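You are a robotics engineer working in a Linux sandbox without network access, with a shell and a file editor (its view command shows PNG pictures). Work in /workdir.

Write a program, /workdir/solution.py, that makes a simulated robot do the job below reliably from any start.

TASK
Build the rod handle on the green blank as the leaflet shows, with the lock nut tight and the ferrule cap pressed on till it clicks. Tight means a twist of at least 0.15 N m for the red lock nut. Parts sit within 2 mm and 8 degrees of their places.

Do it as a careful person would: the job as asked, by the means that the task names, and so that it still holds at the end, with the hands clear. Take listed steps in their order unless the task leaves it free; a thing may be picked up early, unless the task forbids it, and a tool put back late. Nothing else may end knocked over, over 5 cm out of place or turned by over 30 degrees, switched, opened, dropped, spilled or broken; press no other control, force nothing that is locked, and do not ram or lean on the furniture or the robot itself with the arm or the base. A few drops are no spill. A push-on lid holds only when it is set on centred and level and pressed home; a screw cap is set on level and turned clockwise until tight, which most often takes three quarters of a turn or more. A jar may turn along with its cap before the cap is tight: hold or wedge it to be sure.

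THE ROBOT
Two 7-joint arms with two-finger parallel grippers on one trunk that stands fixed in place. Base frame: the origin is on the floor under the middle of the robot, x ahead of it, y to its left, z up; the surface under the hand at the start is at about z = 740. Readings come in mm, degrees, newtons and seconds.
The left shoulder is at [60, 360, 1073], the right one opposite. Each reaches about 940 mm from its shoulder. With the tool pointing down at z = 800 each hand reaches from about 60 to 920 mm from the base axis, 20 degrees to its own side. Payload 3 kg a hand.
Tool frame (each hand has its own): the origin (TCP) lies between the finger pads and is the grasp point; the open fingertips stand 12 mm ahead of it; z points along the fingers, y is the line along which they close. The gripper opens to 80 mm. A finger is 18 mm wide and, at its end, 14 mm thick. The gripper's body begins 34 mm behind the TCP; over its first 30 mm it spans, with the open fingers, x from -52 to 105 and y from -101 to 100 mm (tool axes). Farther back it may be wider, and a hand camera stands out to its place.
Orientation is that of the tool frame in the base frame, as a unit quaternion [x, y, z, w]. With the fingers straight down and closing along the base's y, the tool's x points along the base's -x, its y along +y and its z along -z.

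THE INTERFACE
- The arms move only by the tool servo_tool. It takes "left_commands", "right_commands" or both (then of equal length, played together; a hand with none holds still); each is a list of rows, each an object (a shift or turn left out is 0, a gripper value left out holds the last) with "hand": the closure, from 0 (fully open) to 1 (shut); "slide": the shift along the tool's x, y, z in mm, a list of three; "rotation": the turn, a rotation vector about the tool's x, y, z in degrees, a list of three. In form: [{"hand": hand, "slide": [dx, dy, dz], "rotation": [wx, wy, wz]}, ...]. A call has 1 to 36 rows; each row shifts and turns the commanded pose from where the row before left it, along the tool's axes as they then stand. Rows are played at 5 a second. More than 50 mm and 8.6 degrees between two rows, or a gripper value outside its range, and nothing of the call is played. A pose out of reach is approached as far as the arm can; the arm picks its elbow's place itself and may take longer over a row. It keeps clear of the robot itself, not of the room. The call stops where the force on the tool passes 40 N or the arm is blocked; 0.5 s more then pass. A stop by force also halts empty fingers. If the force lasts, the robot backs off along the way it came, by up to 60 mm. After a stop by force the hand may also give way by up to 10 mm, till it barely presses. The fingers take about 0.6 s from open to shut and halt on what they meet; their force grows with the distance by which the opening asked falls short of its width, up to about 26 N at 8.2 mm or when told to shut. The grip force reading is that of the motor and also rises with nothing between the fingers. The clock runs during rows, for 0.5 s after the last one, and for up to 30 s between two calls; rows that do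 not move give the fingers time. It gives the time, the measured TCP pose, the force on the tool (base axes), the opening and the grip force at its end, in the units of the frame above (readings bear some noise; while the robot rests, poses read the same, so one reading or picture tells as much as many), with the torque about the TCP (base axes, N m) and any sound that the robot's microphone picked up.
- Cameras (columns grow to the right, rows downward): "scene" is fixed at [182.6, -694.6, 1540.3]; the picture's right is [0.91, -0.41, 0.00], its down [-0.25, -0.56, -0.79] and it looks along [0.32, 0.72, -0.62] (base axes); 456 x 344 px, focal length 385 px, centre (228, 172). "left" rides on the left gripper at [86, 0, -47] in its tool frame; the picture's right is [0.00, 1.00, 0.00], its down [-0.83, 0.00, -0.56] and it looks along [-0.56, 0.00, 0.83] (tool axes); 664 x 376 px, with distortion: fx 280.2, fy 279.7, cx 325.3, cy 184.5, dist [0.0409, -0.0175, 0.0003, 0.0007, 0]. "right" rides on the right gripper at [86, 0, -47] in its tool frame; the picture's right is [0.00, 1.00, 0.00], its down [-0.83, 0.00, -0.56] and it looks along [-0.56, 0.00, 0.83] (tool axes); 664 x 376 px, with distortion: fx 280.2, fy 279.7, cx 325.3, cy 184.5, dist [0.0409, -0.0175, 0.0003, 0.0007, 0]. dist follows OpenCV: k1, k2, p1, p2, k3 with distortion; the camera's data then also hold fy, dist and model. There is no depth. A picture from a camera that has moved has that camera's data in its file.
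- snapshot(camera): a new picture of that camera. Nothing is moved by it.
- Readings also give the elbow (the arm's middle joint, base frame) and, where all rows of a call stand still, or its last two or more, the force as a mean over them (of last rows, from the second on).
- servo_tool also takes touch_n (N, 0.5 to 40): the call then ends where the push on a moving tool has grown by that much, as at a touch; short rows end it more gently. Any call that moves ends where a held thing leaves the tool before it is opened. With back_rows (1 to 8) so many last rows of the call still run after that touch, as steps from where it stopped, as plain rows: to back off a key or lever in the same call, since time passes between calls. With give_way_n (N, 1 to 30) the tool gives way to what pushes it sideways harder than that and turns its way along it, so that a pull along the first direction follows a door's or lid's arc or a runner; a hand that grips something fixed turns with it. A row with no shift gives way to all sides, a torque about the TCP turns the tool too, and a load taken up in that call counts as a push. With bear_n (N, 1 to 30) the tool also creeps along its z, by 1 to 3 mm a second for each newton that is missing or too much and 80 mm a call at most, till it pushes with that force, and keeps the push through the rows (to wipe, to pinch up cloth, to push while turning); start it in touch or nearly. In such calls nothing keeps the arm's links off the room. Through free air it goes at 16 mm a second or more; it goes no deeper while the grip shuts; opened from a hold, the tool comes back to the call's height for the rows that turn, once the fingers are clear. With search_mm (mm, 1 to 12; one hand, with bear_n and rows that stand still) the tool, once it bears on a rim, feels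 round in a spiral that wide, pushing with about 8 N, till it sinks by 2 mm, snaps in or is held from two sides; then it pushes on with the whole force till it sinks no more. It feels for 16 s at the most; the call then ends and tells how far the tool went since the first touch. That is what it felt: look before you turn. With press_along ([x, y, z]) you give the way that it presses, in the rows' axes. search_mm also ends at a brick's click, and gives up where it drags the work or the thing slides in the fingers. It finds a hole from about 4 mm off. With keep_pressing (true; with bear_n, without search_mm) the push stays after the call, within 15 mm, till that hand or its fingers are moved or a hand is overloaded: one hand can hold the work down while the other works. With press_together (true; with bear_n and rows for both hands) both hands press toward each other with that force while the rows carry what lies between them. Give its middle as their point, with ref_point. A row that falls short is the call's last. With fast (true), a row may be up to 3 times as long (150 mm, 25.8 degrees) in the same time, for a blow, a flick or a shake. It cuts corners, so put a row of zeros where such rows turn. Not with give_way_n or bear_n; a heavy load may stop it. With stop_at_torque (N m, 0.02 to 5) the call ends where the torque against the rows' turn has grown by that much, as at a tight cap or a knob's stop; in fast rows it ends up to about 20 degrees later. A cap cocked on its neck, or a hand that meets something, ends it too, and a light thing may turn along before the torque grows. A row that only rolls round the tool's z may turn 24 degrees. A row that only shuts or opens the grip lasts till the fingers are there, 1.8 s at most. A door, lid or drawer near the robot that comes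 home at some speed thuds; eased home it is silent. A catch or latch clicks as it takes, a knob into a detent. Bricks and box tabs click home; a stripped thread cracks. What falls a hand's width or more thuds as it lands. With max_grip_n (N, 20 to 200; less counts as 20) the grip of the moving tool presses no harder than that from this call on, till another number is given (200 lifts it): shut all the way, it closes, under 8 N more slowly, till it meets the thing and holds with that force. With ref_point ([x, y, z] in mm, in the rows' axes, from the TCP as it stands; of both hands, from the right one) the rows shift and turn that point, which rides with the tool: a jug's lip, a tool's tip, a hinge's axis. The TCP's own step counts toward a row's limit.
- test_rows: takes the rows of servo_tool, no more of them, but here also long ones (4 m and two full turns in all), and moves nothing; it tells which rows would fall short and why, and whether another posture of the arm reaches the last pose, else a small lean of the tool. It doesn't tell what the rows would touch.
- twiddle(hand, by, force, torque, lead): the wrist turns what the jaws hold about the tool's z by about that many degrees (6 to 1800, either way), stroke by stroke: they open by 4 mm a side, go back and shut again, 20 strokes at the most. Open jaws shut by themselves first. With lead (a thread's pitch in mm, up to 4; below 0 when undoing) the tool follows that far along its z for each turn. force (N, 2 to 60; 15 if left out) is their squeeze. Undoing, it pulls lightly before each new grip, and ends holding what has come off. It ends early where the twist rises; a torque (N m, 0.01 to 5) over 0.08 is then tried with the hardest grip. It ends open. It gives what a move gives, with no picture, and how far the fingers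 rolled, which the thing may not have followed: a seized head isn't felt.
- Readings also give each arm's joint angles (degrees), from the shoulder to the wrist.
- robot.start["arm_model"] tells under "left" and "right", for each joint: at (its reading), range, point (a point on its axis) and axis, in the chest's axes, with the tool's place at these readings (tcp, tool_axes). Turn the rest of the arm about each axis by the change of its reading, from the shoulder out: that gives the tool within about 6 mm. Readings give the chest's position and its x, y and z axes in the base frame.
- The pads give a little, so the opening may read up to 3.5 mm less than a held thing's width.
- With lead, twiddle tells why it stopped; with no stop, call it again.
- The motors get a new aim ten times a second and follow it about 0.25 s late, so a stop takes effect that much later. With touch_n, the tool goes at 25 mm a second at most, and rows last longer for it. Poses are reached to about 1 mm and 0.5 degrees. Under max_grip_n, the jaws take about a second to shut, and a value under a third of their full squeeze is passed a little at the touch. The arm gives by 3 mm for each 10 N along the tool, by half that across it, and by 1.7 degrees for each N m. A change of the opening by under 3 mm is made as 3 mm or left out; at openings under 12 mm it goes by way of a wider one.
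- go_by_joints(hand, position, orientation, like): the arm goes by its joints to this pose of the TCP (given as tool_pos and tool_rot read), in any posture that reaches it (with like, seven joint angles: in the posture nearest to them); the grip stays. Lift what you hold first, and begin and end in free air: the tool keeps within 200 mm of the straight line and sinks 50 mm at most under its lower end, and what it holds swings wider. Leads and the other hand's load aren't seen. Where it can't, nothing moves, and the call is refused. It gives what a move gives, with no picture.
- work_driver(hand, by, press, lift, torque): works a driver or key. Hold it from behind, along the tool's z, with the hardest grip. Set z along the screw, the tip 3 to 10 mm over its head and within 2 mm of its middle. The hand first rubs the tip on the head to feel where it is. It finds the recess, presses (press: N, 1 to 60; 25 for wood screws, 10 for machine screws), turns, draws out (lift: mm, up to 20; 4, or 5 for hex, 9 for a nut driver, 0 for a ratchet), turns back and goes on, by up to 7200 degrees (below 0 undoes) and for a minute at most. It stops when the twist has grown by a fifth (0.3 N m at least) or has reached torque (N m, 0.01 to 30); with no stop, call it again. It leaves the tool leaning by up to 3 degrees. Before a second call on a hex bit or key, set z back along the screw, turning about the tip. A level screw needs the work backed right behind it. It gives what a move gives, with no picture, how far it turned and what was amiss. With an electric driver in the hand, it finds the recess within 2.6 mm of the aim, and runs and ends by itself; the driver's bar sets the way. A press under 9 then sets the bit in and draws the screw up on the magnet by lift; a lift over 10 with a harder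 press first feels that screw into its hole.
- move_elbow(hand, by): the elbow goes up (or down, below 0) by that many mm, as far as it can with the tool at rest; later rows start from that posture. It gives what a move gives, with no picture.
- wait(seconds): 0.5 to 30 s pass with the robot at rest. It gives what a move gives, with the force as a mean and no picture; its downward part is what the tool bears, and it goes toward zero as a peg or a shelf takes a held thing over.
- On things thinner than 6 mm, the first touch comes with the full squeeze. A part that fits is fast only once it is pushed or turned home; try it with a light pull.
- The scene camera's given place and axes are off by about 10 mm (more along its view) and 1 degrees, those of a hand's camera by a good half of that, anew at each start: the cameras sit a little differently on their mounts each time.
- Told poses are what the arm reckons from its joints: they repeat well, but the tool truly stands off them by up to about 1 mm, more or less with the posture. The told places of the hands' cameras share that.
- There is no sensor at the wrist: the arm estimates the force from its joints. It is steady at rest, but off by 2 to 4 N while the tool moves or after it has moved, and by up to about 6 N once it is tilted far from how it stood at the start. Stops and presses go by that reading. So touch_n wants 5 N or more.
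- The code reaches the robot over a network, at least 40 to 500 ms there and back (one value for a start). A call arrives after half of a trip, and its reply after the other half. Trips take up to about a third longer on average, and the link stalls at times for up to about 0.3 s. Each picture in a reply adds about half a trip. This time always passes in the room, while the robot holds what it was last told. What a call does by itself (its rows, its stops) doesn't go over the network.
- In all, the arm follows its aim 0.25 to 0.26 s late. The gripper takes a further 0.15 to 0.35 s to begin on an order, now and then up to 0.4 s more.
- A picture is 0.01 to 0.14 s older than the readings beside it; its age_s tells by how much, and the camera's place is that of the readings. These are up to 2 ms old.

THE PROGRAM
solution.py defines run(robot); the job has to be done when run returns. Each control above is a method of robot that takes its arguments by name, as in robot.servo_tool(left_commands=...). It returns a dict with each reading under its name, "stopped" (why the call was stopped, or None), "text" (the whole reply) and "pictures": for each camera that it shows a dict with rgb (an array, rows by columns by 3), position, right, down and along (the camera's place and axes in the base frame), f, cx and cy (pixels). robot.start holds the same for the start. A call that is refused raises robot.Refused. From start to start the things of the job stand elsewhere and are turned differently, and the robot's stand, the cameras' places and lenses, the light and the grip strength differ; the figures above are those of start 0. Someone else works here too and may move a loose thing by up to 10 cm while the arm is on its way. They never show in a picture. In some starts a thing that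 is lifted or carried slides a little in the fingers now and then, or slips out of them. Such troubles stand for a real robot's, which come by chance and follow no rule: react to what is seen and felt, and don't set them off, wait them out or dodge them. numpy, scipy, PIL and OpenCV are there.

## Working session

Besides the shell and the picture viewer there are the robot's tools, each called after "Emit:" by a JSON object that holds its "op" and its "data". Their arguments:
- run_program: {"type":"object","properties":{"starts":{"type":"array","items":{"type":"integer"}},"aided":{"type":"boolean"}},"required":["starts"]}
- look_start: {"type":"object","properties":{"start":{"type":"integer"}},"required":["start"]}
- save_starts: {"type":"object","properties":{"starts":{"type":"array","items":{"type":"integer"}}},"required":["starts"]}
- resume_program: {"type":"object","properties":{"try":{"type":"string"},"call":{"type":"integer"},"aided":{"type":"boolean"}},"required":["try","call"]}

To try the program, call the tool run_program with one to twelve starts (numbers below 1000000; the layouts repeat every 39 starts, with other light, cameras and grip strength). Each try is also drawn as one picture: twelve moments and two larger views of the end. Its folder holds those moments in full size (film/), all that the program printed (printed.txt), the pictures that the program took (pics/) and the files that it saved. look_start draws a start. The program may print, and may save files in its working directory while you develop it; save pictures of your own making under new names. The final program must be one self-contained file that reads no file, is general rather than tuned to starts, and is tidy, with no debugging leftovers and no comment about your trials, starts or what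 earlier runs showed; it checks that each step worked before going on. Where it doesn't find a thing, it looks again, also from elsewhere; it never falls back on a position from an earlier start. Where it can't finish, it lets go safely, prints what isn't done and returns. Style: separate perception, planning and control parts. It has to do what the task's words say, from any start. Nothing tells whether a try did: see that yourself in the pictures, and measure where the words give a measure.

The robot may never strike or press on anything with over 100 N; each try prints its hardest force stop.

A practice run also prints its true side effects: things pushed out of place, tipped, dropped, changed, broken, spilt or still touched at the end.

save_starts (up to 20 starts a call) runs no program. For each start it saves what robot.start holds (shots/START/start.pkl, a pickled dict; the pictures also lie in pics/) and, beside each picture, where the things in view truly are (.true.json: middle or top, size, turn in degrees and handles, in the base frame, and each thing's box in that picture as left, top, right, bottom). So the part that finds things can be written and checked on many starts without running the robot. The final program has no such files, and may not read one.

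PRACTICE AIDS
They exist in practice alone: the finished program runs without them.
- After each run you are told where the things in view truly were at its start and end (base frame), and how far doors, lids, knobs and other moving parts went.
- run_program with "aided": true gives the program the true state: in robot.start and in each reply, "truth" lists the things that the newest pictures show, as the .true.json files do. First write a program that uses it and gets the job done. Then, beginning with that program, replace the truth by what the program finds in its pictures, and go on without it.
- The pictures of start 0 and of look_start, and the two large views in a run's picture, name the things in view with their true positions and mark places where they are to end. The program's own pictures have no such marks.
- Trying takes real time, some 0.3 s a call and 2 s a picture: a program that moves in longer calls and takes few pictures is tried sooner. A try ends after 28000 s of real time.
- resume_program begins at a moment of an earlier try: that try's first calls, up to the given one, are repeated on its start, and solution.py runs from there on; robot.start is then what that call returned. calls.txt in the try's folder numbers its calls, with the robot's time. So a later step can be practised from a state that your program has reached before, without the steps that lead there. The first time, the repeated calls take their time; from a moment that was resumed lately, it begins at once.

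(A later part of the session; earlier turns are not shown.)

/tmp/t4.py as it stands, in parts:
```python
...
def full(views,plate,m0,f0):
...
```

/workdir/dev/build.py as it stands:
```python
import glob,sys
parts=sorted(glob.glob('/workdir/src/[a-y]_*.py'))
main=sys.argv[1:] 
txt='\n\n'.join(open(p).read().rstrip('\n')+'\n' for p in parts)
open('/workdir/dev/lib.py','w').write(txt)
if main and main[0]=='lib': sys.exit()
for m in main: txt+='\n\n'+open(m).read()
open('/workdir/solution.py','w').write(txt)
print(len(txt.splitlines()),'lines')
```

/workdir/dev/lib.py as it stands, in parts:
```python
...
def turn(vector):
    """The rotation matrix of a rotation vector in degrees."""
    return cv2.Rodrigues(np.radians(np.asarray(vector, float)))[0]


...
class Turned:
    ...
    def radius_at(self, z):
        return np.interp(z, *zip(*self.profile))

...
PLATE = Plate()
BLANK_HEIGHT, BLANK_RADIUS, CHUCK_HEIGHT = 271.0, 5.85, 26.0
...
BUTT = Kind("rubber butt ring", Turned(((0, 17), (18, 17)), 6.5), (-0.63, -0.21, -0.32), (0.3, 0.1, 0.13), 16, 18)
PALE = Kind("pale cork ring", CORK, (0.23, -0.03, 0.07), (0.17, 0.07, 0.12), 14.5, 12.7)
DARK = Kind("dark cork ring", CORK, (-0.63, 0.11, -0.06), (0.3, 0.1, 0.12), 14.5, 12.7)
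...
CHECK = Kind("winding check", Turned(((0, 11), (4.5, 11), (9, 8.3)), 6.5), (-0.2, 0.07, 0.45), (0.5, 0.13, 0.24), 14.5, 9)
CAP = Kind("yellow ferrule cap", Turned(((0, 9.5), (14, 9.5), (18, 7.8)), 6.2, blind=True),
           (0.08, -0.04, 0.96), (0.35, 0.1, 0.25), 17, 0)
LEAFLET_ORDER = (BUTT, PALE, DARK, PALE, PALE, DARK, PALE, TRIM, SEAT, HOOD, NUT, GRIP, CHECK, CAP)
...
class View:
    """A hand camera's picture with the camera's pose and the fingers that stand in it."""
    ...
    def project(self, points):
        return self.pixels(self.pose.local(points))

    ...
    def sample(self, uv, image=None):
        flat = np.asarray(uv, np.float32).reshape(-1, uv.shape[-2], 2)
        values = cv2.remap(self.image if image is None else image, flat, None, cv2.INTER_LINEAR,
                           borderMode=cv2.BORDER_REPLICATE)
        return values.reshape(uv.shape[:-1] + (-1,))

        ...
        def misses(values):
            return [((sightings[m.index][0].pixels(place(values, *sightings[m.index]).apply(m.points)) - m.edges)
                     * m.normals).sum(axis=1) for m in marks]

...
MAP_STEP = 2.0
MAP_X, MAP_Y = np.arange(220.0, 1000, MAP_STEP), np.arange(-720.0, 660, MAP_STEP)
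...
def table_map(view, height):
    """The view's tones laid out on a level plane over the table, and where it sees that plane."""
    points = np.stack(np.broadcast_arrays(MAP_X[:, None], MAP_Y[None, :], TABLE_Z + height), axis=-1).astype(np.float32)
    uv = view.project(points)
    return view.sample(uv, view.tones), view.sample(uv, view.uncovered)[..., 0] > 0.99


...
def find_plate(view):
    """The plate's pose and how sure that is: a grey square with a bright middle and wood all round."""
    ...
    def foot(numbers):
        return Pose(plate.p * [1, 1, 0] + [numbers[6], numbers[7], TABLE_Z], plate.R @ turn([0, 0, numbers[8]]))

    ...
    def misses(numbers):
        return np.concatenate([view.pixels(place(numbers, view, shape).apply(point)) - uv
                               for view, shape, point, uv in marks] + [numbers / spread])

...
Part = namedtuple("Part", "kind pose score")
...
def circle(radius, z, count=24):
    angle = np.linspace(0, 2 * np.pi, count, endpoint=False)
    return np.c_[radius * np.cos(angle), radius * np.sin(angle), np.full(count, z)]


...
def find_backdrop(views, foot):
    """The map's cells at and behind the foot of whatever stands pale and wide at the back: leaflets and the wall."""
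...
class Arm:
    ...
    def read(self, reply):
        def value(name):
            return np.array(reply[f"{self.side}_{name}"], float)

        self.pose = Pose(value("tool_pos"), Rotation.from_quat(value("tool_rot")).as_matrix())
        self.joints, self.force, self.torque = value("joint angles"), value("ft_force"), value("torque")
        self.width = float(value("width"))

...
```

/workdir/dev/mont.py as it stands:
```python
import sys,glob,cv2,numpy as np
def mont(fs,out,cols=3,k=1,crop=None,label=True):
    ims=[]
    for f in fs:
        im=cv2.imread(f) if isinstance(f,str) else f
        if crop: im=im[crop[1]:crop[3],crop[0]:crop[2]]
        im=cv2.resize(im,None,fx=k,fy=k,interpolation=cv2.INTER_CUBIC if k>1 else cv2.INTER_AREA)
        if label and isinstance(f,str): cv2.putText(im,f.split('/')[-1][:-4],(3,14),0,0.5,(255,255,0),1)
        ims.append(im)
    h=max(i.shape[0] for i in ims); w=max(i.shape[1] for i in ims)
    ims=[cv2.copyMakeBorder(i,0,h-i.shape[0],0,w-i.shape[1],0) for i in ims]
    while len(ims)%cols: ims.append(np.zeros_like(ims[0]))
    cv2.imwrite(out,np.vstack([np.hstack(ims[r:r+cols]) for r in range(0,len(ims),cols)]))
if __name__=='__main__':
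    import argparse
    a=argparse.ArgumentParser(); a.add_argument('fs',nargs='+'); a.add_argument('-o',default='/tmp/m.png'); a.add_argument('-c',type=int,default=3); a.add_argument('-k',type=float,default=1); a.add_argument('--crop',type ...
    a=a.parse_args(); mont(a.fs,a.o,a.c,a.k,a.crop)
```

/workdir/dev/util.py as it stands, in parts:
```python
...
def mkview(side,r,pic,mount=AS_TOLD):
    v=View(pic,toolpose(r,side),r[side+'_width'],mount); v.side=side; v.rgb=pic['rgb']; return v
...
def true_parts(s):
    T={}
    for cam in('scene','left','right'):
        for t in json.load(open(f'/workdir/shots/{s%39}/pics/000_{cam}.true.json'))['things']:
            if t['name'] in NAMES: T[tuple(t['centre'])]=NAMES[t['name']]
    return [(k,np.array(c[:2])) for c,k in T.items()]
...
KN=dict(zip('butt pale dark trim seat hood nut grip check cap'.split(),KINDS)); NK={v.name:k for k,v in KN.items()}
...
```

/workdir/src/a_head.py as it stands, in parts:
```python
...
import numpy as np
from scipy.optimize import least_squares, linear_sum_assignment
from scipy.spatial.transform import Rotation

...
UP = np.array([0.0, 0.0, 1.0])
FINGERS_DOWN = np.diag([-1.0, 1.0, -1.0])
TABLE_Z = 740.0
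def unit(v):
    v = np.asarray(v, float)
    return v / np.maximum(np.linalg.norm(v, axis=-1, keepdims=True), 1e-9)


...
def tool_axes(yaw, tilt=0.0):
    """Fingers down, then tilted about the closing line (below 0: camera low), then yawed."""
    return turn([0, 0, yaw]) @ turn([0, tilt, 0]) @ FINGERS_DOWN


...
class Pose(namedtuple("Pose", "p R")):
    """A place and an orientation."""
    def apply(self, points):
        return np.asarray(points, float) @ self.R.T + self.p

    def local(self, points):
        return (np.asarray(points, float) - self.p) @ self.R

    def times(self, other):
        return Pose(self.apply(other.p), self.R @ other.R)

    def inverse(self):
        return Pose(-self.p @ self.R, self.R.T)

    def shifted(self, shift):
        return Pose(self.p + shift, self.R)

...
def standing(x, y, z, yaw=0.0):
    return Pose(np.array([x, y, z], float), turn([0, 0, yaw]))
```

```bash
cd /workdir; cat > src/h_chain.py <<'E'
# ======================================================================================
# Planning: the arms' reach and bulk
# ======================================================================================

Posture = namedtuple("Posture", "points axes p R")
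Balls = namedtuple("Balls", "centres radii")
WRIST_BEHIND, WRIST_ASIDE, WRIST_REACH = 207.0, 88.0, 698.0

HAND_BALLS = np.array(
    [(0, y, z, 20) for y in np.linspace(-81, 81, 11) for z in (-54, -80)]  # body
    + [(-36, 0, -63, 17), (-30, 0, -76, 20)]  # the block on its back
    + [(93, y, -62, 21) for y in (-9, 9)] + [(72, 0, -85, 14), (52, 0, -100, 14)]  # camera and stalk
    + [(0, y, -128, 36) for y in (-52, 52)] + [(0, 0, z, 48) for z in (-130, -170, -210, -250)], float)  # wrist


def finger_points(opening):
    """Points all over the two fingers, in the tool's frame."""
    tip = [(x, y, z) for x in np.linspace(-9, 9, 5) for y in np.linspace(0, 15, 4) for z in (12, 2, -8)]
    root = [(x, y, z) for x in (-10, 0, 10) for y in (0, 21, 28) for z in (-8, -21, -34)]
    points = np.array(tip + root) + [0, opening / 2, 0]
    return np.vstack([points, points * [1, -1, 1]])


def carried(points, p, R):
    """Points of the tool's frame at each of many poses."""
    return points @ R.transpose(0, 2, 1) + p[:, None]


def link_balls(posture):
    """Balls that hold the upper arm and the forearm at each of many postures."""
    shoulder, elbow, wrist = (posture.points[:, i] for i in (1, 3, 4))
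    back, side = -posture.axes[:, 4], posture.axes[:, 5]
    balls = [(wrist, 52), (wrist + 40 * side, 52), (wrist + 80 * side, 50), (wrist + 50 * back + 78 * side, 45),
             (wrist + 100 * back + 75 * side, 40), (wrist + 150 * back + 50 * side, 48), (wrist + 200 * back + 20 * side, 55),
             (wrist + 290 * back, 62), (elbow, 95), ((elbow + shoulder) / 2, 80)]
    return Balls(np.stack([centre for centre, _ in balls], axis=1), np.array([radius for _, radius in balls], float))


class Chain:
    """An arm's kinematics, for many postures at once."""

    def __init__(self, model, chest):
        self.home = np.array(model["at"], float)
        self.range = np.array(model["range"], float)
        self.points = chest.apply(model["point"])
        self.axes = unit(np.array(model["axis"], float) @ chest.R.T)
        self.tool = chest.times(Pose(np.array(model["tcp"], float), np.array(model["tool_axes"], float).T))
        self.shoulder = self.points[1]
        self.skew = np.array([np.cross(np.eye(3), axis) for axis in self.axes])

    def bearing(self, place):
        return np.degrees(np.arctan2(place[..., 1] - self.shoulder[1], place[..., 0] - self.shoulder[0]))

    def forward(self, joints):
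        angle = np.radians(joints - self.home)[:, :, None, None]
        turns = np.eye(3) + np.sin(angle) * self.skew + (1 - np.cos(angle)) * (self.skew @ self.skew)
        R, shift = np.broadcast_to(np.eye(3), (len(joints), 3, 3)), 0.0
        points, axes = np.empty((2, len(joints), 7, 3))
        for i in range(7):
            points[:, i], axes[:, i] = R @ self.points[i] + shift, R @ self.axes[i]
            R = R @ turns[:, i]
            shift = points[:, i] - R @ self.points[i]
        return Posture(points, axes, R @ self.tool.p + shift, R @ self.tool.R)

    def follow(self, joints, p, R, rounds=3, swivel=None):
        """The least change of the joints that brings the tool to the poses, and by how many mm it misses.

        With a swivel, the third joint is drawn toward that angle as far as the pose leaves it free.
        """
        lever = 300.0
        for remaining in range(rounds, -1, -1):
            now = self.forward(joints)
            miss = np.concatenate([(p - now.p) / lever, np.cross(now.R, R, axis=-2).sum(axis=-1) / 2], axis=1)
            if not remaining:
                return joints, np.linalg.norm(p - now.p, axis=1) + lever * np.linalg.norm(R - now.R, axis=(1, 2)) / 1.4
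            rates = np.concatenate([np.cross(now.axes, now.p[:, None] - now.points) / lever, now.axes], axis=2)
            wish = np.zeros_like(joints)
            if swivel is not None and remaining > 3:
                wish[:, 2] = np.clip(np.radians(swivel - joints[:, 2]), -0.3, 0.3)
            normal = rates.transpose(0, 2, 1) @ rates + 3e-4 * np.eye(6)
            wanted = miss - (wish[:, None] @ rates)[:, 0]
            step = wish + (rates @ np.linalg.solve(normal, wanted[..., None]))[..., 0]
            joints = joints + np.degrees(step / np.maximum(1, np.abs(step).max(axis=1, keepdims=True) / 0.35))
            joints[:, 3] = np.maximum(joints[:, 3], 30)

    def solve(self, p, R, swivel):
        """Elbow-up joint angles for the poses, and by how many mm they miss."""
        twist = R @ FINGERS_DOWN
        yaw = np.degrees(np.arctan2(twist[:, 1, 0] - twist[:, 0, 1], twist[:, 0, 0] + twist[:, 1, 1]))
        joints = np.tile([0.0, 25, 0, 95, 0, 60, 0], (len(p), 1))
        joints[:, 0] = self.bearing(p - WRIST_BEHIND * R[:, :, 2])
        joints[:, 6] = joints[:, 0] - yaw
        joints, miss = self.follow(joints, p, R, 18, swivel)
        middle = self.range.mean(axis=1)
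        return (joints - middle + 180) % 360 - 180 + middle, miss

    def within_reach(self, p, R):
        """The places, drawn in level toward the shoulder as far as the arm needs it."""
        for _ in range(4):
            to_shoulder = self.shoulder - p + WRIST_BEHIND * R[:, :, 2]
            along = (to_shoulder * R[:, :, 2]).sum(axis=1)
            across = np.sqrt((to_shoulder ** 2).sum(axis=1) - along ** 2) - WRIST_ASIDE
            p = p + np.maximum(np.hypot(along, across) - WRIST_REACH, 0)[:, None] * unit(to_shoulder * [1, 1, 0])
        return p

    def slack(self, joints):
        """How many degrees the joints keep from their ends and from a fully stretched elbow."""
        ends = np.minimum(joints - self.range[:, 0], self.range[:, 1] - joints).min(axis=1)
        return np.minimum(ends, joints[:, 3] - 32)

    def balls(self, joints):
        """Balls that hold the whole arm but for its fingers, at one posture."""
        posture = self.forward(joints[None])
        links = link_balls(posture)
        return Balls(np.vstack([carried(HAND_BALLS[:, :3], posture.p, posture.R)[0], links.centres[0]]),
                     np.r_[HAND_BALLS[:, 3], links.radii])
E
cat > src/i_room.py <<'E'
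# ======================================================================================
# Planning: what is in the way
# ======================================================================================

BACKDROP_LEAN, BACKDROP_HEIGHT = np.radians(30), 270.0
FINGER_MARGIN, HAND_MARGIN, LINK_MARGIN, ARM_MARGIN = 2.0, 6.0, 14.0, 25.0
Column = namedtuple("Column", "place radius height")


def prism_distance(side, top):
    """The distance from an upright prism, given the distances from its side and from its top."""
    return np.where((side > 0) & (top > 0), np.hypot(side, top), np.maximum(side, top))


def column_round(part):
    shape = part.kind.shape
    rims = part.pose.apply(np.vstack([circle(radius, z, 12) for z, radius in shape.profile]))
    middle = part.pose.apply(shape.height / 2 * UP)
    return Column(middle, np.linalg.norm((rims - middle)[:, :2], axis=1).max(), rims[:, 2].max() - TABLE_Z)


class Room:
    """The blank's foot, the height built on it, the loose parts and the backdrop."""

    def __init__(self, foot, backdrop):
        self.foot, self.built, self.parts = foot, CHUCK_HEIGHT, []
        self.backdrop = MAP_STEP * cv2.distanceTransform((~backdrop).astype(np.uint8), cv2.DIST_L2, 5)

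    @property
    def tip(self):
        return self.foot.apply(BLANK_HEIGHT * UP)

    def columns(self, but=None):
        fixture = [(24.0, CHUCK_HEIGHT), (BUTT.shape.radius, self.built), (BLANK_RADIUS, BLANK_HEIGHT)]
        return ([Column(self.foot.p, *size) for size in fixture]
                + [column_round(part) for part in self.parts if part is not but])

    def distance(self, points, columns):
        """How far points are from the plate, the backdrop and the columns."""
        x, y, height = np.moveaxis((points - TABLE_Z * UP).astype(np.float32), -1, 0)
        outside = np.abs(self.foot.local(points)[..., :2]) - PLATE.half
        gap = prism_distance(prism_distance(outside[..., 0], outside[..., 1]), height - PLATE.height)
        row = np.clip((x - np.tan(BACKDROP_LEAN) * height - MAP_X[0]) / MAP_STEP + 0.5, 0, len(MAP_X) - 1).astype(int)
        column = np.clip((y - MAP_Y[0]) / MAP_STEP + 0.5, 0, len(MAP_Y) - 1).astype(int)
        gap = np.minimum(gap, prism_distance(np.cos(BACKDROP_LEAN) * self.backdrop[row, column] - 2, height - BACKDROP_HEIGHT))
        for place, radius, top in columns:
            if height.min() < top + 100:
                gap = np.minimum(gap, prism_distance(np.hypot(x - place[0], y - place[1]) - radius, height - top))
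        return gap

    def leeway(self, centres, radii, columns):
        """For each set of balls, how far it keeps from things; below 0 where it meets the table."""
        over_table = (centres[..., 2] - radii).min(axis=-1) - TABLE_Z
        gap = (self.distance(centres, columns) - radii).min(axis=-1)
        return np.where(over_table < 0, over_table, gap)

    def hand_leeway(self, p, R, opening, columns):
        return np.minimum(self.leeway(carried(finger_points(opening), p, R), FINGER_MARGIN, columns),
                          self.leeway(carried(HAND_BALLS[:, :3], p, R), HAND_BALLS[:, 3] + HAND_MARGIN, columns))

    def arm_leeway(self, posture, other, columns):
        """How far the links keep from things, and the hand and links from the other arm's balls."""
        links = link_balls(posture)
        centres = np.concatenate([carried(HAND_BALLS[:, :3], posture.p, posture.R), links.centres], axis=1)
        apart = cdist(centres.reshape(-1, 3), other.centres).reshape(len(centres), -1, len(other.radii)) - other.radii
        apart = (apart.min(axis=2) - np.r_[HAND_BALLS[:, 3], links.radii]).min(axis=1)
        return np.minimum(apart - ARM_MARGIN, self.leeway(links.centres, links.radii + LINK_MARGIN, columns))
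E
cat > src/j_routes.py <<'E'
# ======================================================================================
# Planning: ways down to the work
# ======================================================================================

SWIVELS = (0.0, -35.0, 35.0)
LEAST_SLACK = 4.0
TRAVEL_CLEARANCE = 66.0  # a move by joints may sink by 50 mm

Way = namedtuple("Way", "poses cost")
Way.__doc__ = "The tool's poses at a piece of work, from the first to the deepest, and how little they are liked."
Route = namedtuple("Route", "arm joints descent work opening cost")
Route.__doc__ = "The arm's joints high in free air, its poses from there down to the work, and those of the work."


def shortage(value, plenty):
    return np.clip(1 - value / plenty, 0, 1) ** 2


def poses_between(first, second, step=35.0, angle=15.0):
    """Steps from many poses to as many others, the latter included."""
    turns = Rotation.from_matrix(first.R.transpose(0, 2, 1) @ second.R).as_rotvec()
    count = max(np.linalg.norm(second.p - first.p, axis=1).max() / step, np.degrees(np.linalg.norm(turns, axis=1).max()) / angle)
    return [Pose(first.p + share * (second.p - first.p), first.R @ Rotation.from_rotvec(share * turns).as_matrix())
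            for share in np.linspace(0, 1, int(count) + 2)[1:]]


def plan_routes(arm, other, room, ways, opening, load=(), but=None):
    """The arm's routes to those of the ways that it can go, cheapest first.

    other: the other arm's balls; load: points of what is held, in the tool's frame; but: the part that is to be gripped.
    """
    chain, columns = arm.chain, room.columns(but)
    work = [Pose(*map(np.array, zip(*poses))) for poses in zip(*(way.poses for way in ways))]
    p, R = work[0]
    hand = np.vstack([finger_points(opening), HAND_BALLS[:, :3], *load])
    radii = np.zeros(len(hand))
    radii[len(finger_points(opening)):][:len(HAND_BALLS)] = HAND_BALLS[:, 3]
    lowest = (carried(hand, p, R)[..., 2] - radii).min(axis=1)
    rise = np.maximum(room.tip[2] + TRAVEL_CLEARANCE - lowest, 0)[:, None] * UP
    descent = [Pose(chain.within_reach(p + share * rise, R), R) for share in (1.0, 0.7, 0.4)]
    outward = work[::-1] + descent[::-1]
    path = outward[:1] + [pose for pair in zip(outward, outward[1:]) for pose in poses_between(*pair)]

    index, leeway = np.arange(len(ways)), np.full(len(ways), np.inf)
    for p, R in path:
        leeway = np.minimum(leeway, room.hand_leeway(p[index], R[index], opening, columns))
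        index, leeway = index[leeway >= 0], leeway[leeway >= 0]
        if not len(index):
            return []
    swivel = np.tile(SWIVELS, len(index))
    index, leeway = np.repeat(index, len(SWIVELS)), np.repeat(leeway, len(SWIVELS))
    joints, _ = chain.solve(path[0].p[index], path[0].R[index], swivel)
    slack = np.full(len(index), np.inf)
    for p, R in path:
        before = joints
        joints, miss = chain.follow(joints, p[index], R[index])
        slack = np.minimum(slack, chain.slack(joints))
        leeway = np.minimum(leeway, room.arm_leeway(chain.forward(joints), other, columns))
        good = (miss < 1) & (slack >= LEAST_SLACK) & (leeway >= 0) & (np.abs(joints - before).max(axis=1) < 35)
        index, swivel, joints, slack, leeway = (values[good] for values in (index, swivel, joints, slack, leeway))
        if not len(index):
            return []
    costs = (np.array([ways[i].cost for i in index]) + 4 * shortage(leeway, 12) + 3 * shortage(slack, 25)
             + np.abs(swivel) / 70 + np.abs(joints - arm.joints).max(axis=1) / 150)
    return [Route(arm, joints[k], [Pose(pose.p[index[k]], pose.R[index[k]]) for pose in descent], ways[index[k]].poses,
                  opening, costs[k]) for k in np.argsort(costs)]
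E
cat > src/k_plans.py <<'E'
# ======================================================================================
# Planning: grips, threading and the two-handed hold for the nut
# ======================================================================================

YAWS = np.arange(0.0, 360.0, 15.0)
TILTS = (0, -8, 8, -16, 16, -24, 24, -32, 32)
LOOK_HEIGHT = 60.0
TIP_GAP, THREAD_DEPTH = 22.0, 24.0


def grip_width(kind):
    return 2 * float(kind.shape.radius_at(min(kind.hold, kind.shape.height / 2) if kind.hold < 20 else kind.hold))


def body_points(kind, held):
    return held.apply(np.vstack([circle(radius, z, 8) for z, radius in kind.shape.profile]))


def grip_pose(kind, place, yaw, tilt):
    """The tool's pose for taking a part that stands at the place, with the fingertips clear of the table."""
    lean = np.radians(abs(tilt))
    height = max(kind.hold, 12 * np.cos(lean) + 9 * np.sin(lean) + 2.4)
    return Pose(np.array([place[0], place[1], TABLE_Z + height]), tool_axes(yaw, tilt))


def tilt_cost(kind, tilt):
    return abs(tilt) / 8 * (1.5 if kind.shape.height < 10 else 0.8)


def plan_grips(arm, other, room, part, tilts=TILTS):
    """Routes that end with the open fingers on both sides of a standing part, cheapest first."""
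    routes = []
    for spare, cost in ((14.0, 0.0), (7.0, 2.0)):
        grips = [(grip_pose(part.kind, part.pose.p, yaw, tilt), tilt) for tilt in tilts for yaw in YAWS]
        ways = [Way([grip.shifted(LOOK_HEIGHT * UP), grip], cost + tilt_cost(part.kind, tilt)) for grip, tilt in grips]
        routes += plan_routes(arm, other, room, ways, grip_width(part.kind) + spare, but=part)
        if routes and routes[0].cost < 3.5:
            break
    return sorted(routes, key=lambda route: route.cost)


def plan_threading(arm, other, room, kind, held):
    """Routes that bring a held part upright over the blank's tip and down on to it, cheapest first."""
    ways = []
    for yaw in YAWS:
        over = standing(*room.tip + TIP_GAP * UP, yaw).times(held.inverse())
        depth = TIP_GAP + (kind.shape.height - 4 if kind.shape.blind else held.local(np.zeros(3))[2] + THREAD_DEPTH)
        ways.append(Way([over, over.shifted(-depth * UP)], 0.0))
    return plan_routes(arm, other, room, ways, grip_width(kind) + 12, [body_points(kind, held)])
E
sed -i 's/^from scipy.spatial.transform import Rotation/from scipy.spatial.distance import cdist\nfrom scipy.spatial.transform import Rotation/; s/import least_squares, linear_sum_assignment/import least_squares/' src/a_head.py
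python3 dev/build.py lib
python3 - <<'E'
import json
for s in range(39):
    n=set()
    for cam in ('scene','left','right'):
        for t in json.load(open(f'/workdir/shots/{s}/pics/000_{cam}.true.json'))['things']: n.add((t['name'],tuple(t['centre'])))
    print(s,len([1 for a in n if a[0]!='leaflet']),[a[1] for a in n if a[0]=='leaflet'],end='; ')
print(json.load(open(f'/workdir/shots/0/pics/000_scene.true.json')).keys())
E
```

```text
0 14 []; 1 14 []; 2 14 []; 3 14 []; 4 14 []; 5 14 []; 6 14 []; 7 14 []; 8 14 []; 9 14 []; 10 14 []; 11 14 []; 12 14 []; 13 14 []; 14 14 [(914.0, 375.0, 873.0)]; 15 14 []; 16 14 []; 17 14 []; 18 14 []; 19 14 [(876.0, 298.0, 873.0)]; 20 14 []; 21 13 [(910.0, 188.0, 873.0)]; 22 14 [(907.0, 107.0, 873.0)]; 23 14 []; 24 14 []; 25 14 []; 26 14 []; 27 14 [(871.0, 220.0, 873.0)]; 28 14 []; 29 14 []; 30 14 []; 31 14 []; 32 14 []; 33 14 []; 34 14 []; 35 14 [(884.0, 151.0, 873.0)]; 36 14 [(936.0, 119.0, 873.0)]; 37 14 [(878.0, 213.0, 873.0)]; 38 14 []; dict_keys(['time_s', 'things'])
```

```bash
cd /workdir; cat > /tmp/a.py <<'E'
from util import *
out={}; ims=[]
for s in range(39):
    st=pickle.load(open(f'shots/{s}/start.pkl','rb'))
    vs=[mkview(sd,st,st['pictures'][sd]) for sd in('left','right')]
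    sc=View(st['pictures']['scene'],Pose(np.array([600,0,-5000.]),np.eye(3)),80)
    plate,score=max((find_plate(v) for v in vs+[sc]),key=lambda r:r[1])
    foot=Pose(plate.p*[1,1,0]+740*UP,plate.R)
    bd=find_backdrop(vs+[sc],foot)
    out[s]=(foot,bd)
    tone,seen=table_map(sc,0)
    pts=np.stack(np.broadcast_arrays(MAP_X[:,None],MAP_Y[None],740),-1); im=sc.sample(sc.project(pts)).astype(np.uint8)[:,:,::-1].copy()
    im[bd]=im[bd]//2+np.uint8([100,0,0])
    for k,c in true_parts(s): cv2.circle(im,(int((c[1]-MAP_Y[0])/2),int((c[0]-MAP_X[0])/2)),8,(0,0,255),2)
    cv2.circle(im,(int((foot.p[1]-MAP_Y[0])/2),int((foot.p[0]-MAP_X[0])/2)),27,(0,255,0),2)
    cv2.imwrite(f'/tmp/L{s:02d}.png',im[::-1,::-1])
pickle.dump(out,open('dev/layouts.pkl','wb'))
E
dev/py /tmp/a.py; python3 dev/mont.py /tmp/L*.png -c 6 -k 0.38
```

```text
(no output)
```

View /tmp/m.png

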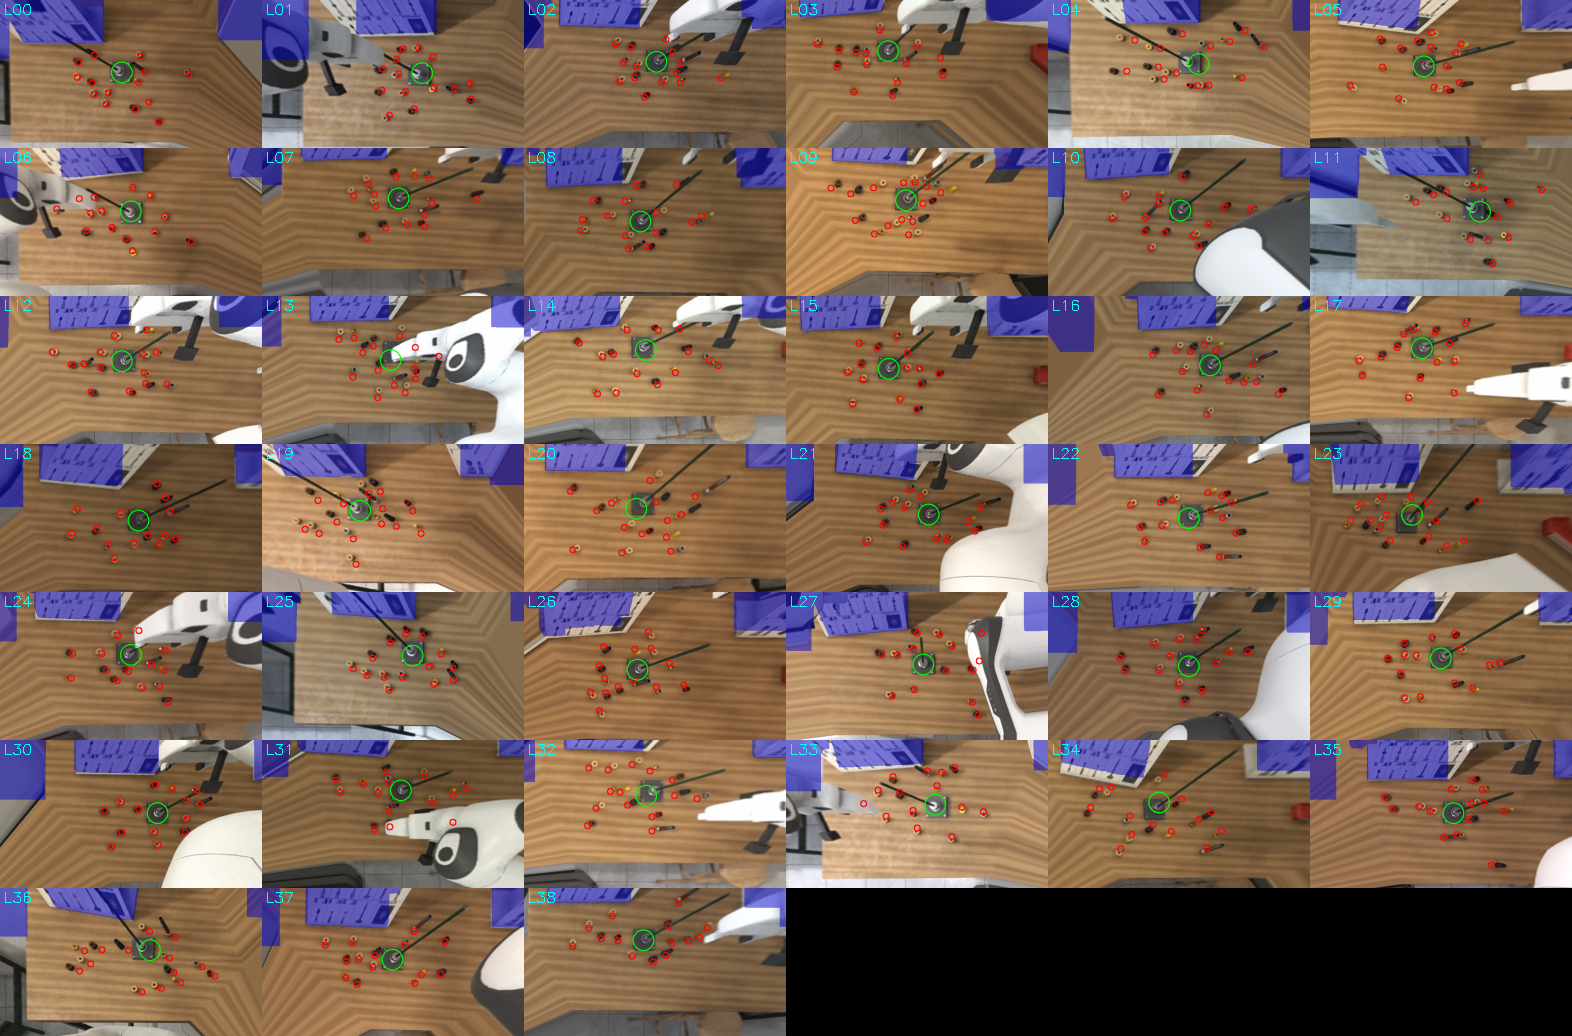

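```bash
cd /workdir; cat >> dev/util.py <<'E'
class FakeArm:
    def __init__(s,st,side):
        chest=Pose(np.array(st["chest position"],float),np.array(st["chest axes"],float).T)
        s.side=side; s.chain=Chain(st['arm_model'][side],chest)
        p=np.array([[400,480 if side=='left' else -480,1150.]]); s.joints=s.chain.solve(p,tool_axes(0)[None],np.zeros(1))[0][0]
def layout(s):
    st=pickle.load(open(f'/workdir/shots/{s}/start.pkl','rb'))
    foot,bd=pickle.load(open('/workdir/dev/layouts.pkl','rb'))[s]
    vs=[mkview(sd,st,st['pictures'][sd]) for sd in('left','right')]
    plate,score=max((find_plate(v) for v in vs),key=lambda r:r[1])
    if score>0.45: foot=Pose(plate.p*[1,1,0]+740*UP,plate.R)
    room=Room(foot,bd); room.parts=[Part(KN[k],standing(*c,740),1) for k,c in true_parts(s)]
    return room,[FakeArm(st,'left'),FakeArm(st,'right')]
def yawtilt(R):
    z=R[:,2]; yaw=np.degrees(np.arctan2(-R[0,1],R[1,1])); return round(yaw),round(np.degrees(np.arctan2(-(z@turn([0,0,yaw])[:,0]),-z[2])))
E
cat > /tmp/a.py <<'E'
from util import *
for s in map(int,sys.argv[1:]):
    room,arms=layout(s); t=time.time(); out=[]
    ok={}
    for a,o in (arms,arms[::-1]):
        ok[a.side]=[t_ for t_ in TILTS if plan_threading(a,o.chain.balls(o.joints),room,PALE,grip_pose(PALE,[0,0],0,t_).inverse().times(standing(0,0,740)))]
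    t1=time.time()-t
    for kind in LEAFLET_ORDER:
        best=[]
        for part in [p for p in room.parts if p.kind is kind]:
            for a,o in (arms,arms[::-1]):
                if ok[a.side]: best+=[(r,part) for r in plan_grips(a,o.chain.balls(o.joints),room,part,ok[a.side])[:1]]
        if not best:
            out.append(f'[NONE {NK[kind.name]} {[p.pose.p[:2] for p in room.parts if p.kind is kind]}]'); part=next((p for p in room.parts if p.kind is kind),None)
        else:
            r,part=min(best,key=lambda b:b[0].cost)
            if r.cost>3: out.append(f'{NK[kind.name]}:{r.arm.side[0]}{yawtilt(r.work[-1].R)}{r.cost:.1f}')
        room.parts=[p for p in room.parts if p is not part]; room.built+=kind.rise
    print(s,room.foot.p[:2].round(),{k:(min(v),max(v)) if v else None for k,v in ok.items() if len(v)<9},*out,f'{t1:.0f}s {time.time()-t:.0f}s',flush=True)
E
export OMP_NUM_THREADS=1 OPENBLAS_NUM_THREADS=1; time dev/py /tmp/a.py 0 1
```

```text
0 [612.  25.] {} dark:r(-165, 32)5.1 grip:r(0, -24)3.6 1s 12s
1 [ 615. -182.] {} check:r(0, -8)3.2 1s 11s
real	0m23.867s
user	0m23.524s
sys	0m0.100s
```

```bash
cd /workdir; export OMP_NUM_THREADS=1 OPENBLAS_NUM_THREADS=1; dev/py /tmp/a.py $(seq 2 20) > /tmp/o1 & dev/py /tmp/a.py $(seq 21 38) > /tmp/o2; wait; cat /tmp/o1 /tmp/o2
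```

```text
2 [668. -31.] {} [NONE pale [array([768., 179.])]] trim:r(60, -16)4.1 1s 11s
3 [708. 121.] {'right': (-32, 32)} [NONE butt [array([722., 291.])]] [NONE dark [array([733., 381.]), array([647., 391.])]] pale:r(15, -24)3.4 [NONE pale [array([842., 166.]), array([767., 494.])]] [NONE dark [array([647., 391.])]] [NONE pale [array([767., 494.])]] [NONE hood [array([718., 238.])]] 1s 12s
4 [ 663. -132.] {} butt:r(-30, -24)3.6 [NONE pale [array([789., 203.])]] 1s 12s
5 [676.  73.] {} [NONE butt [array([785.,  94.])]] [NONE dark [array([794., 290.]), array([747., 182.])]] pale:r(-165, 32)4.2 [NONE dark [array([747., 182.])]] [NONE pale [array([551., 448.])]] trim:r(-135, 32)7.5 [NONE hood [array([750.,  22.])]] 1s 11s
6 [667. -30.] {} [NONE dark [array([733., 242.])]] [NONE pale [array([678., 360.])]] grip:r(45, -24)3.9 [NONE check [array([792., -40.])]] 1s 11s
7 [711. -82.] {'left': (-32, 32)} pale:r(-150, 32)5.6 [NONE dark [array([846., -46.])]] pale:l(-120, 24)6.3 cap:r(15, -24)3.5 1s 11s
8 [612.  76.] {} [NONE dark [array([720., 294.])]] [NONE pale [array([565., 362.])]] [NONE trim [array([623., 352.])]] check:l(-45, 16)4.2 1s 10s
9 [706.  73.] {} [NONE butt [array([758., 319.])]] [NONE pale [array([790., 198.]), array([817.,  40.])]] dark:r(-135, 32)4.4 [NONE pale [array([817.,  40.])]] 1s 10s
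10 [664. -32.] {} butt:r(-105, 32)9.6 [NONE pale [array([740., 256.]), array([626., 323.])]] [NONE pale [array([626., 323.])]] 1s 11s
11 [ 665. -236.] {'left': (-32, 32)} hood:r(15, -8)3.1 cap:r(75, 32)4.5 0s 7s
12 [658.  19.] {} pale:r(0, -8)3.3 pale:l(30, 32)4.4 [NONE dark [array([638., 285.])]] [NONE pale [array([790.,  58.])]] 1s 9s
13 [663. -18.] {} dark:r(0, -16)4.4 [NONE pale [array([770., 254.])]] [NONE trim [array([779., 175.])]] 1s 10s
14 [714.  19.] {} dark:r(60, -16)3.1 pale:l(60, -8)4.6 [NONE dark [array([753., 368.])]] pale:r(-135, 32)4.6 1s 11s
15 [614. 121.] {} dark:l(-60, 24)3.6 dark:r(30, -24)3.4 [NONE pale [array([597., 334.])]] [NONE trim [array([749., 274.])]] 1s 11s
16 [ 608. -173.] {} cap:r(-30, 24)3.5 1s 11s
17 [714.  80.] {'right': (-32, 32)} [NONE butt [array([679., 284.])]] [NONE pale [array([822., 114.]), array([656., 401.])]] [NONE dark [array([729., 201.])]] [NONE pale [array([656., 401.])]] [NONE trim [array([580., 384.])]] 0s 9s
18 [609. -80.] {} trim:r(45, -24)5.8 1s 11s
19 [617. 120.] {} pale:l(-30, 8)3.1 pale:r(75, -24)4.7 [NONE dark [array([702., 364.])]] [NONE pale [array([551., 432.])]] trim:r(30, -24)11.0 1s 11s
20 [658.  68.] {} dark:r(-135, 32)4.7 [NONE dark [array([751., 415.])]] [NONE pale [array([442., 402.])]] trim:r(45, -16)4.9 1s 13s
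21 [617. -76.] {} [NONE grip []] 1s 11s
22 [609. -80.] {} pale:r(45, -24)3.2 1s 12s
23 [627. 124.] {} [NONE butt [array([594., 343.])]] pale:r(30, -16)3.2 [NONE pale [array([720., 128.]), array([681., 390.]), array([720., 282.])]] [NONE pale [array([681., 390.]), array([720., 282.])]] [NONE pale [array([720., 282.])]] [NONE trim [array([597., 444.])]] 1s 10s
24 [669. -30.] {} [NONE dark [array([677., 277.])]] pale:r(90, -24)3.5 1s 10s
25 [ 664. -134.] {} butt:r(-45, 24)3.5 nut:r(105, 32)4.7 1s 11s
26 [628.  88.] {} [NONE grip [array([711., 241.])]] cap:l(180, -24)7.3 1s 10s
27 [613. -77.] {} dark:l(15, -16)3.6 0s 11s
28 [609. -82.] {} dark:r(-135, 32)5.5 1s 10s
29 [654. -29.] {} butt:r(-150, 24)3.8 dark:r(45, -24)3.2 0s 11s
30 [ 618. -174.] {} 1s 11s
31 [711. -72.] {'left': (-32, 32)} [NONE dark [array([788., 267.])]] [NONE pale [array([723., 247.])]] trim:r(30, -24)5.7 hood:l(-165, 8)5.0 [NONE grip [array([831.,   4.])]] 1s 10s
32 [708.  18.] {} pale:r(-135, 32)4.5 [NONE pale [array([853., 318.]), array([843., 217.]), array([870.,  91.])]] [NONE pale [array([843., 217.]), array([870.,  91.])]] [NONE pale [array([870.,  91.])]] trim:r(-135, 32)9.0 [NONE check [array([836.,  -3.])]] cap:r(45, -16)3.1 1s 11s
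33 [ 660. -125.] {} butt:r(-150, 32)4.3 dark:r(-150, 32)5.7 pale:r(-150, 32)4.4 seat:r(-45, -32)7.1 check:r(-45, 32)9.3 cap:r(90, -24)3.9 1s 11s
34 [670.  75.] {} [NONE dark [array([743., 388.]), array([644., 434.])]] pale:r(-150, 32)5.3 [NONE dark [array([644., 434.])]] [NONE pale [array([751., 326.])]] 1s 11s
35 [616. -77.] {} [NONE dark [array([698., 267.])]] pale:r(45, 16)4.1 grip:r(15, 16)3.2 0s 10s
36 [ 673. -129.] {'left': (-32, 32)} pale:r(-60, 32)7.2 trim:r(45, -16)4.2 1s 10s
37 [619. -36.] {} pale:r(30, -24)3.1 [NONE pale [array([699., 326.])]] 0s 11s
38 [707.  19.] {} [NONE pale [array([789., 318.]), array([852., 195.]), array([693., 403.])]] [NONE pale [array([852., 195.]), array([693., 403.])]] [NONE dark [array([733., 252.])]] [NONE pale [array([693., 403.])]] seat:r(15, -32)5.1 1s 12s
```

```bash
cd /workdir; cat > /tmp/b.py <<'E'
from util import *
room,(L,R)=layout(20)
part=[p for p in room.parts if abs(p.pose.p[1]-402)<1][0]
print(L.joints,R.joints, L.chain.points, L.chain.shoulder)
g=grip_pose(PALE,part.pose.p,0,0)
cols=room.columns(part)
print(room.hand_leeway(g.p[None],g.R[None],46,cols))
q,m=L.chain.solve(np.tile(g.p,(3,1)),np.tile(g.R,(3,1,1)),np.array(SWIVELS)); print(q,m)
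print(room.arm_leeway(L.chain.forward(q),R.chain.balls(R.joints),cols))
print(room.backdrop[::20,-1],room.backdrop[::20,560])
E
dev/py /tmp/b.py
```

```text
[-19.13 -36.1   -0.23 141.15  -0.14  74.95 -19.31] [-19.47 -36.16  -0.   141.19   0.    74.97 -19.45] [[  59.86  359.92 1073.1 ]
 [  59.86  359.92 1073.1 ]
 [ -77.15  372.17 1357.6 ]
 [  -4.84  354.8  1393.2 ]
 [ 379.19  273.05 1402.9 ]
 [ 379.19  273.05 1402.9 ]
 [ 465.5   255.79 1295.9 ]] [  59.86  359.92 1073.1 ]
[145.]
[[ -5.25  20.78  -0.43 155.49   2.41   3.73  -8.09]
 [ 31.13  25.18 -25.23 150.4   58.21  12.32 -49.6 ]
 [-30.5   22.7   14.47 152.33 -44.68   7.88  27.27]] [0. 0. 0.]
[-143.92 -137.86 -141.79]
[662.45 622.45 582.45 542.45 502.45 462.45 422.45 382.45 342.45 302.45 262.45 228.13 196.26 164.38 138.32 118.66 110.79 110.   110.   110.  ] [638. 598. 558. 518. 478. 438. 398. 358. 318. 278. 238. 198. 158. 118.  78.  38.   0.   0.   0.   0.]
```

```bash
cd /workdir; python3 - <<'E'
import re
p='src/h_chain.py'; t=open(p).read()
t=t.replace("""    back, side = -posture.axes[:, 4], posture.axes[:, 5]
""","""    forearm, side = posture.axes[:, 4], posture.axes[:, 5]
    back = forearm * np.sign(((elbow - wrist) * forearm).sum(axis=1, keepdims=True))
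""")
old=t[t.index("        twist = R @ FINGERS_DOWN"):t.index("        joints, miss = self.follow(joints, p, R, 18")]
t=t.replace(old,"""        joints = np.tile([0.0, 25, 0, 95, 0, 60, 0], (len(p), 1))
        joints[:, 0] = self.axes[0, 2] * self.bearing(p - WRIST_BEHIND * R[:, :, 2])
        rest = self.forward(joints).R.transpose(0, 2, 1) @ R
        roll = np.arctan2(rest[:, 1, 0] - rest[:, 0, 1], rest[:, 0, 0] + rest[:, 1, 1])
        joints[:, 6] = np.degrees(roll) * (self.axes[6] @ self.tool.R[:, 2])
""")
open(p,'w').write(t)
E
python3 dev/build.py lib; cat >> /tmp/b.py <<'E'
print(L.chain.axes,R.chain.axes,L.chain.range.T,R.chain.range.T)
E
dev/py /tmp/b.py | tail -22; export OMP_NUM_THREADS=1 OPENBLAS_NUM_THREADS=1; dev/py /tmp/a.py $(seq 0 19) > /tmp/o1 & dev/py /tmp/a.py $(seq 20 38) > /tmp/o2; wait; cat /tmp/o1 /tmp/o2
```

```text
 [ 465.5   255.79 1295.9 ]] [  59.86  359.92 1073.1 ]
[145.]
[[ -6.26  20.78   0.01 155.5    0.02   3.73  -6.3 ]
 [ 25.38  23.94 -20.38 151.19  52.86  10.21 -45.82]
 [-37.95  23.96  20.44 151.18 -52.88  10.24  33.27]] [0. 0. 0.]
[358.22 310.43 389.82]
[662.45 622.45 582.45 542.45 502.45 462.45 422.45 382.45 342.45 302.45 262.45 228.13 196.26 164.38 138.32 118.66 110.79 110.   110.   110.  ] [638. 598. 558. 518. 478. 438. 398. 358. 318. 278. 238. 198. 158. 118.  78.  38.   0.   0.   0.   0.]
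[[ 0.    0.   -1.  ]
 [ 0.09  1.    0.  ]
 [ 0.43 -0.04 -0.9 ]
 [ 0.21  0.98  0.06]
 [-0.96  0.19  0.19]
 [ 0.2   0.98  0.  ]
 [ 0.   -0.    1.  ]] [[ 0.    0.    1.  ]
 [-0.09  1.    0.  ]
 [ 0.01  0.    1.  ]
 [-0.18  0.98  0.  ]
 [ 0.92  0.17 -0.36]
 [-0.18  0.98  0.  ]
 [-0.    0.   -1.  ]] [[-164.  -99. -164.    6. -164.  -33. -209.]
 [ 164.   99.  164.  174.  164.  179.  119.]] [[-164.  -99. -164.    6. -164.  -33. -209.]
 [ 164.   99.  164.  174.  164.  179.  119.]]
0 [612.  25.] {} 1s 11s
1 [ 615. -182.] {} check:r(0, -8)3.2 1s 10s
2 [668. -31.] {} trim:r(60, -16)4.1 1s 10s
3 [708. 121.] {'right': (-32, 32)} 1s 10s
4 [ 663. -132.] {} butt:r(-30, -24)3.6 1s 11s
5 [676.  73.] {} pale:r(-165, 32)4.2 [NONE hood [array([750.,  22.])]] 1s 10s
6 [667. -30.] {} check:l(-60, -16)8.0 1s 11s
7 [711. -82.] {'left': (-32, 32)} [NONE dark [array([846., -46.])]] cap:r(15, -24)3.5 1s 10s
8 [612.  76.] {} 0s 8s
9 [706.  73.] {} [NONE pale [array([817.,  40.])]] 0s 9s
10 [664. -32.] {} butt:r(-105, 32)9.6 0s 11s
11 [ 665. -236.] {'left': (-32, 32)} hood:r(15, -8)3.1 cap:r(75, 32)4.5 0s 6s
12 [658.  19.] {} 1s 8s
13 [663. -18.] {} 0s 9s
14 [714.  19.] {} 1s 10s
15 [614. 121.] {} 0s 9s
16 [ 608. -173.] {} cap:r(-30, 24)3.5 0s 10s
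17 [714.  80.] {'right': (-32, 32)} pale:l(-90, -8)3.6 1s 9s
18 [609. -80.] {} 1s 11s
19 [617. 120.] {} 1s 10s
20 [658.  68.] {} 1s 13s
21 [617. -76.] {} [NONE grip []] 1s 10s
22 [609. -80.] {} 1s 11s
23 [627. 124.] {} pale:l(150, 8)3.3 1s 10s
24 [669. -30.] {} pale:r(90, -24)3.5 1s 10s
25 [ 664. -134.] {} butt:r(-45, 24)3.5 nut:r(105, 32)4.7 0s 11s
26 [628.  88.] {} cap:l(180, -24)7.3 0s 10s
27 [613. -77.] {} 0s 10s
28 [609. -82.] {} 0s 9s
29 [654. -29.] {} 0s 10s
30 [ 618. -174.] {} 1s 11s
31 [711. -72.] {'left': (-32, 32)} hood:l(-165, 8)4.3 grip:l(-30, -24)3.1 1s 10s
32 [708.  18.] {} pale:l(-15, -24)3.4 [NONE check [array([836.,  -3.])]] 0s 10s
33 [ 660. -125.] {} seat:r(-45, -32)7.1 check:r(-45, 32)9.3 cap:r(90, -24)3.9 1s 11s
34 [670.  75.] {} pale:l(-60, -16)4.7 0s 11s
35 [616. -77.] {} pale:l(-45, -16)3.1 0s 9s
36 [ 673. -129.] {'left': (-32, 32)} pale:r(-60, 32)7.2 1s 10s
37 [619. -36.] {} 1s 11s
38 [707.  19.] {} seat:r(15, -32)5.1 1s 11s
```

```bash
cd /workdir
cat > /tmp/b.py <<'E'
from util import *
import lib
for s,xy in ((5,(750,22)),(7,(846,-46)),(9,(817,40)),(32,(836,-3)),(10,None),(33,None),(6,None),(26,None),(36,None)):
    room,arms=layout(s)
    if xy is None: 
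        k={10:BUTT,33:CHECK,6:CHECK,26:CAP,36:PALE}[s]; part=max([p for p in room.parts if p.kind is k],key=lambda p:p.pose.p[0])
    else: part=min(room.parts,key=lambda p:np.linalg.norm(p.pose.p[:2]-xy))
    i=LEAFLET_ORDER.index(part.kind) if part.kind not in(PALE,DARK) else 5
    room.parts=[p for p in room.parts if LEAFLET_ORDER.index(p.kind)>=i or p is part]; room.built+=sum(k.rise for k in LEAFLET_ORDER[:i])
    print(s,room.foot.p,part.kind.name,part.pose.p)
    for sw,ts in (((0,-35,35),(40,-40,48,-48)),((0,-35,35,-70,70),TILTS),((0,-35,35,-70,70),(40,-40,48,-48))):
        lib.SWIVELS=sw
        for a,o in (arms,arms[::-1]):
            rs=plan_grips(a,o.chain.balls(o.joints),room,part,ts)
            print('   ',len(sw),len(ts),a.side,len(rs),[(yawtilt(r.work[-1].R),round(r.joints[2]),round(r.cost,1)) for r in rs[:3]])
E
dev/py /tmp/b.py | sed 's/np.float64//g'
```

```text
5 [675.6   73.18 740.  ] sliding hood [750.  22. 740.]
    3 4 left 0 []
    3 4 right 0 []
    5 9 left 0 []
    5 9 right 12 [((150, 0), 82, (5.5)), ((165, 0), 82, (5.5)), ((180, 0), 82, (5.5))]
    5 4 left 0 []
    5 4 right 0 []
7 [710.97 -82.37 740.  ] dark cork ring [846. -46. 740.]
    3 4 left 0 []
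    3 4 right 0 []
    5 9 left 0 []
    5 9 right 0 []
    5 4 left 0 []
    5 4 right 0 []
9 [706.12  72.73 740.  ] pale cork ring [817.  40. 740.]
    3 4 left 0 []
    3 4 right 0 []
    5 9 left 0 []
    5 9 right 0 []
    5 4 left 0 []
    5 4 right 0 []
32 [707.56  17.6  740.  ] winding check [836.  -3. 740.]
    3 4 left 0 []
    3 4 right 6 [((-105, 48), -6, (11.3)), ((-105, 48), -45, (12.0)), ((-105, 48), 34, (12.2))]
    5 9 left 0 []
    5 9 right 0 []
    5 4 left 0 []
    5 4 right 6 [((-105, 48), -6, (11.3)), ((-105, 48), -45, (12.0)), ((-105, 48), 34, (12.2))]
10 [663.86 -32.49 740.  ] rubber butt ring [843. -49. 740.]
    3 4 left 2 [((150, 40), -2, (9.6)), ((150, 40), -2, (11.6))]
    3 4 right 18 [((-105, 40), -6, (5.8)), ((-105, 48), -6, (6.2)), ((-120, 48), -11, (6.4))]
    5 9 left 0 []
    5 9 right 8 [((-150, 32), 66, (6.1)), ((-165, 32), 67, (7.1)), ((-135, 32), 74, (7.2))]
    5 4 left 2 [((150, 40), -2, (9.6)), ((150, 40), -2, (11.6))]
    5 4 right 28 [((-105, 40), -6, (5.8)), ((-105, 48), -6, (6.2)), ((-120, 48), -11, (6.4))]
33 [ 659.95 -125.32  740.  ] winding check [ 759. -135.  740.]
    3 4 left 0 []
    3 4 right 28 [((-60, 40), 0, (8.6)), ((-75, 40), -2, (8.7)), ((-60, 40), 42, (9.1))]
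    5 9 left 0 []
    5 9 right 8 [((-45, 32), 44, (9.3)), ((-75, 32), 83, (9.4)), ((-60, 32), 82, (9.6))]
    5 4 left 0 []
    5 4 right 38 [((-60, 40), 0, (8.6)), ((-75, 40), -2, (8.7)), ((-60, 40), 42, (9.1))]
6 [666.98 -29.82 740.  ] winding check [792. -40. 740.]
    3 4 left 0 []
    3 4 right 18 [((-90, 40), -5, (10.4)), ((-90, 40), -45, (10.9)), ((-90, 40), 39, (11.6))]
    5 9 left 18 [((-45, -16), 81, (7.0)), ((135, 16), 81, (7.4)), ((-60, -16), 43, (8.0))]
    5 9 right 0 []
    5 4 left 0 []
    5 4 right 20 [((-90, 40), -5, (10.4)), ((-90, 40), -45, (10.9)), ((-90, 40), 39, (11.6))]
26 [628.4   88.15 740.  ] yellow ferrule cap [699.  76. 740.]
    3 4 left 0 []
    3 4 right 0 []
    5 9 left 6 [((180, -16), 82, (7.0)), ((180, -24), 43, (7.3)), ((180, -24), 83, (8.6))]
    5 9 right 0 []
    5 4 left 0 []
    5 4 right 0 []
36 [ 672.65 -129.21  740.  ] pale cork ring [ 770. -128.  740.]
    3 4 left 0 []
    3 4 right 8 [((-75, 40), -2, (7.5)), ((-75, 40), -2, (8.0)), ((-75, 40), 42, (8.1))]
    5 9 left 0 []
    5 9 right 6 [((-60, 32), 42, (7.2)), ((-60, 32), 82, (8.9)), ((-60, 32), 42, (9.2))]
    5 4 left 0 []
    5 4 right 12 [((-75, 40), -2, (7.5)), ((-75, 40), -2, (8.0)), ((-75, 40), 42, (8.1))]
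```

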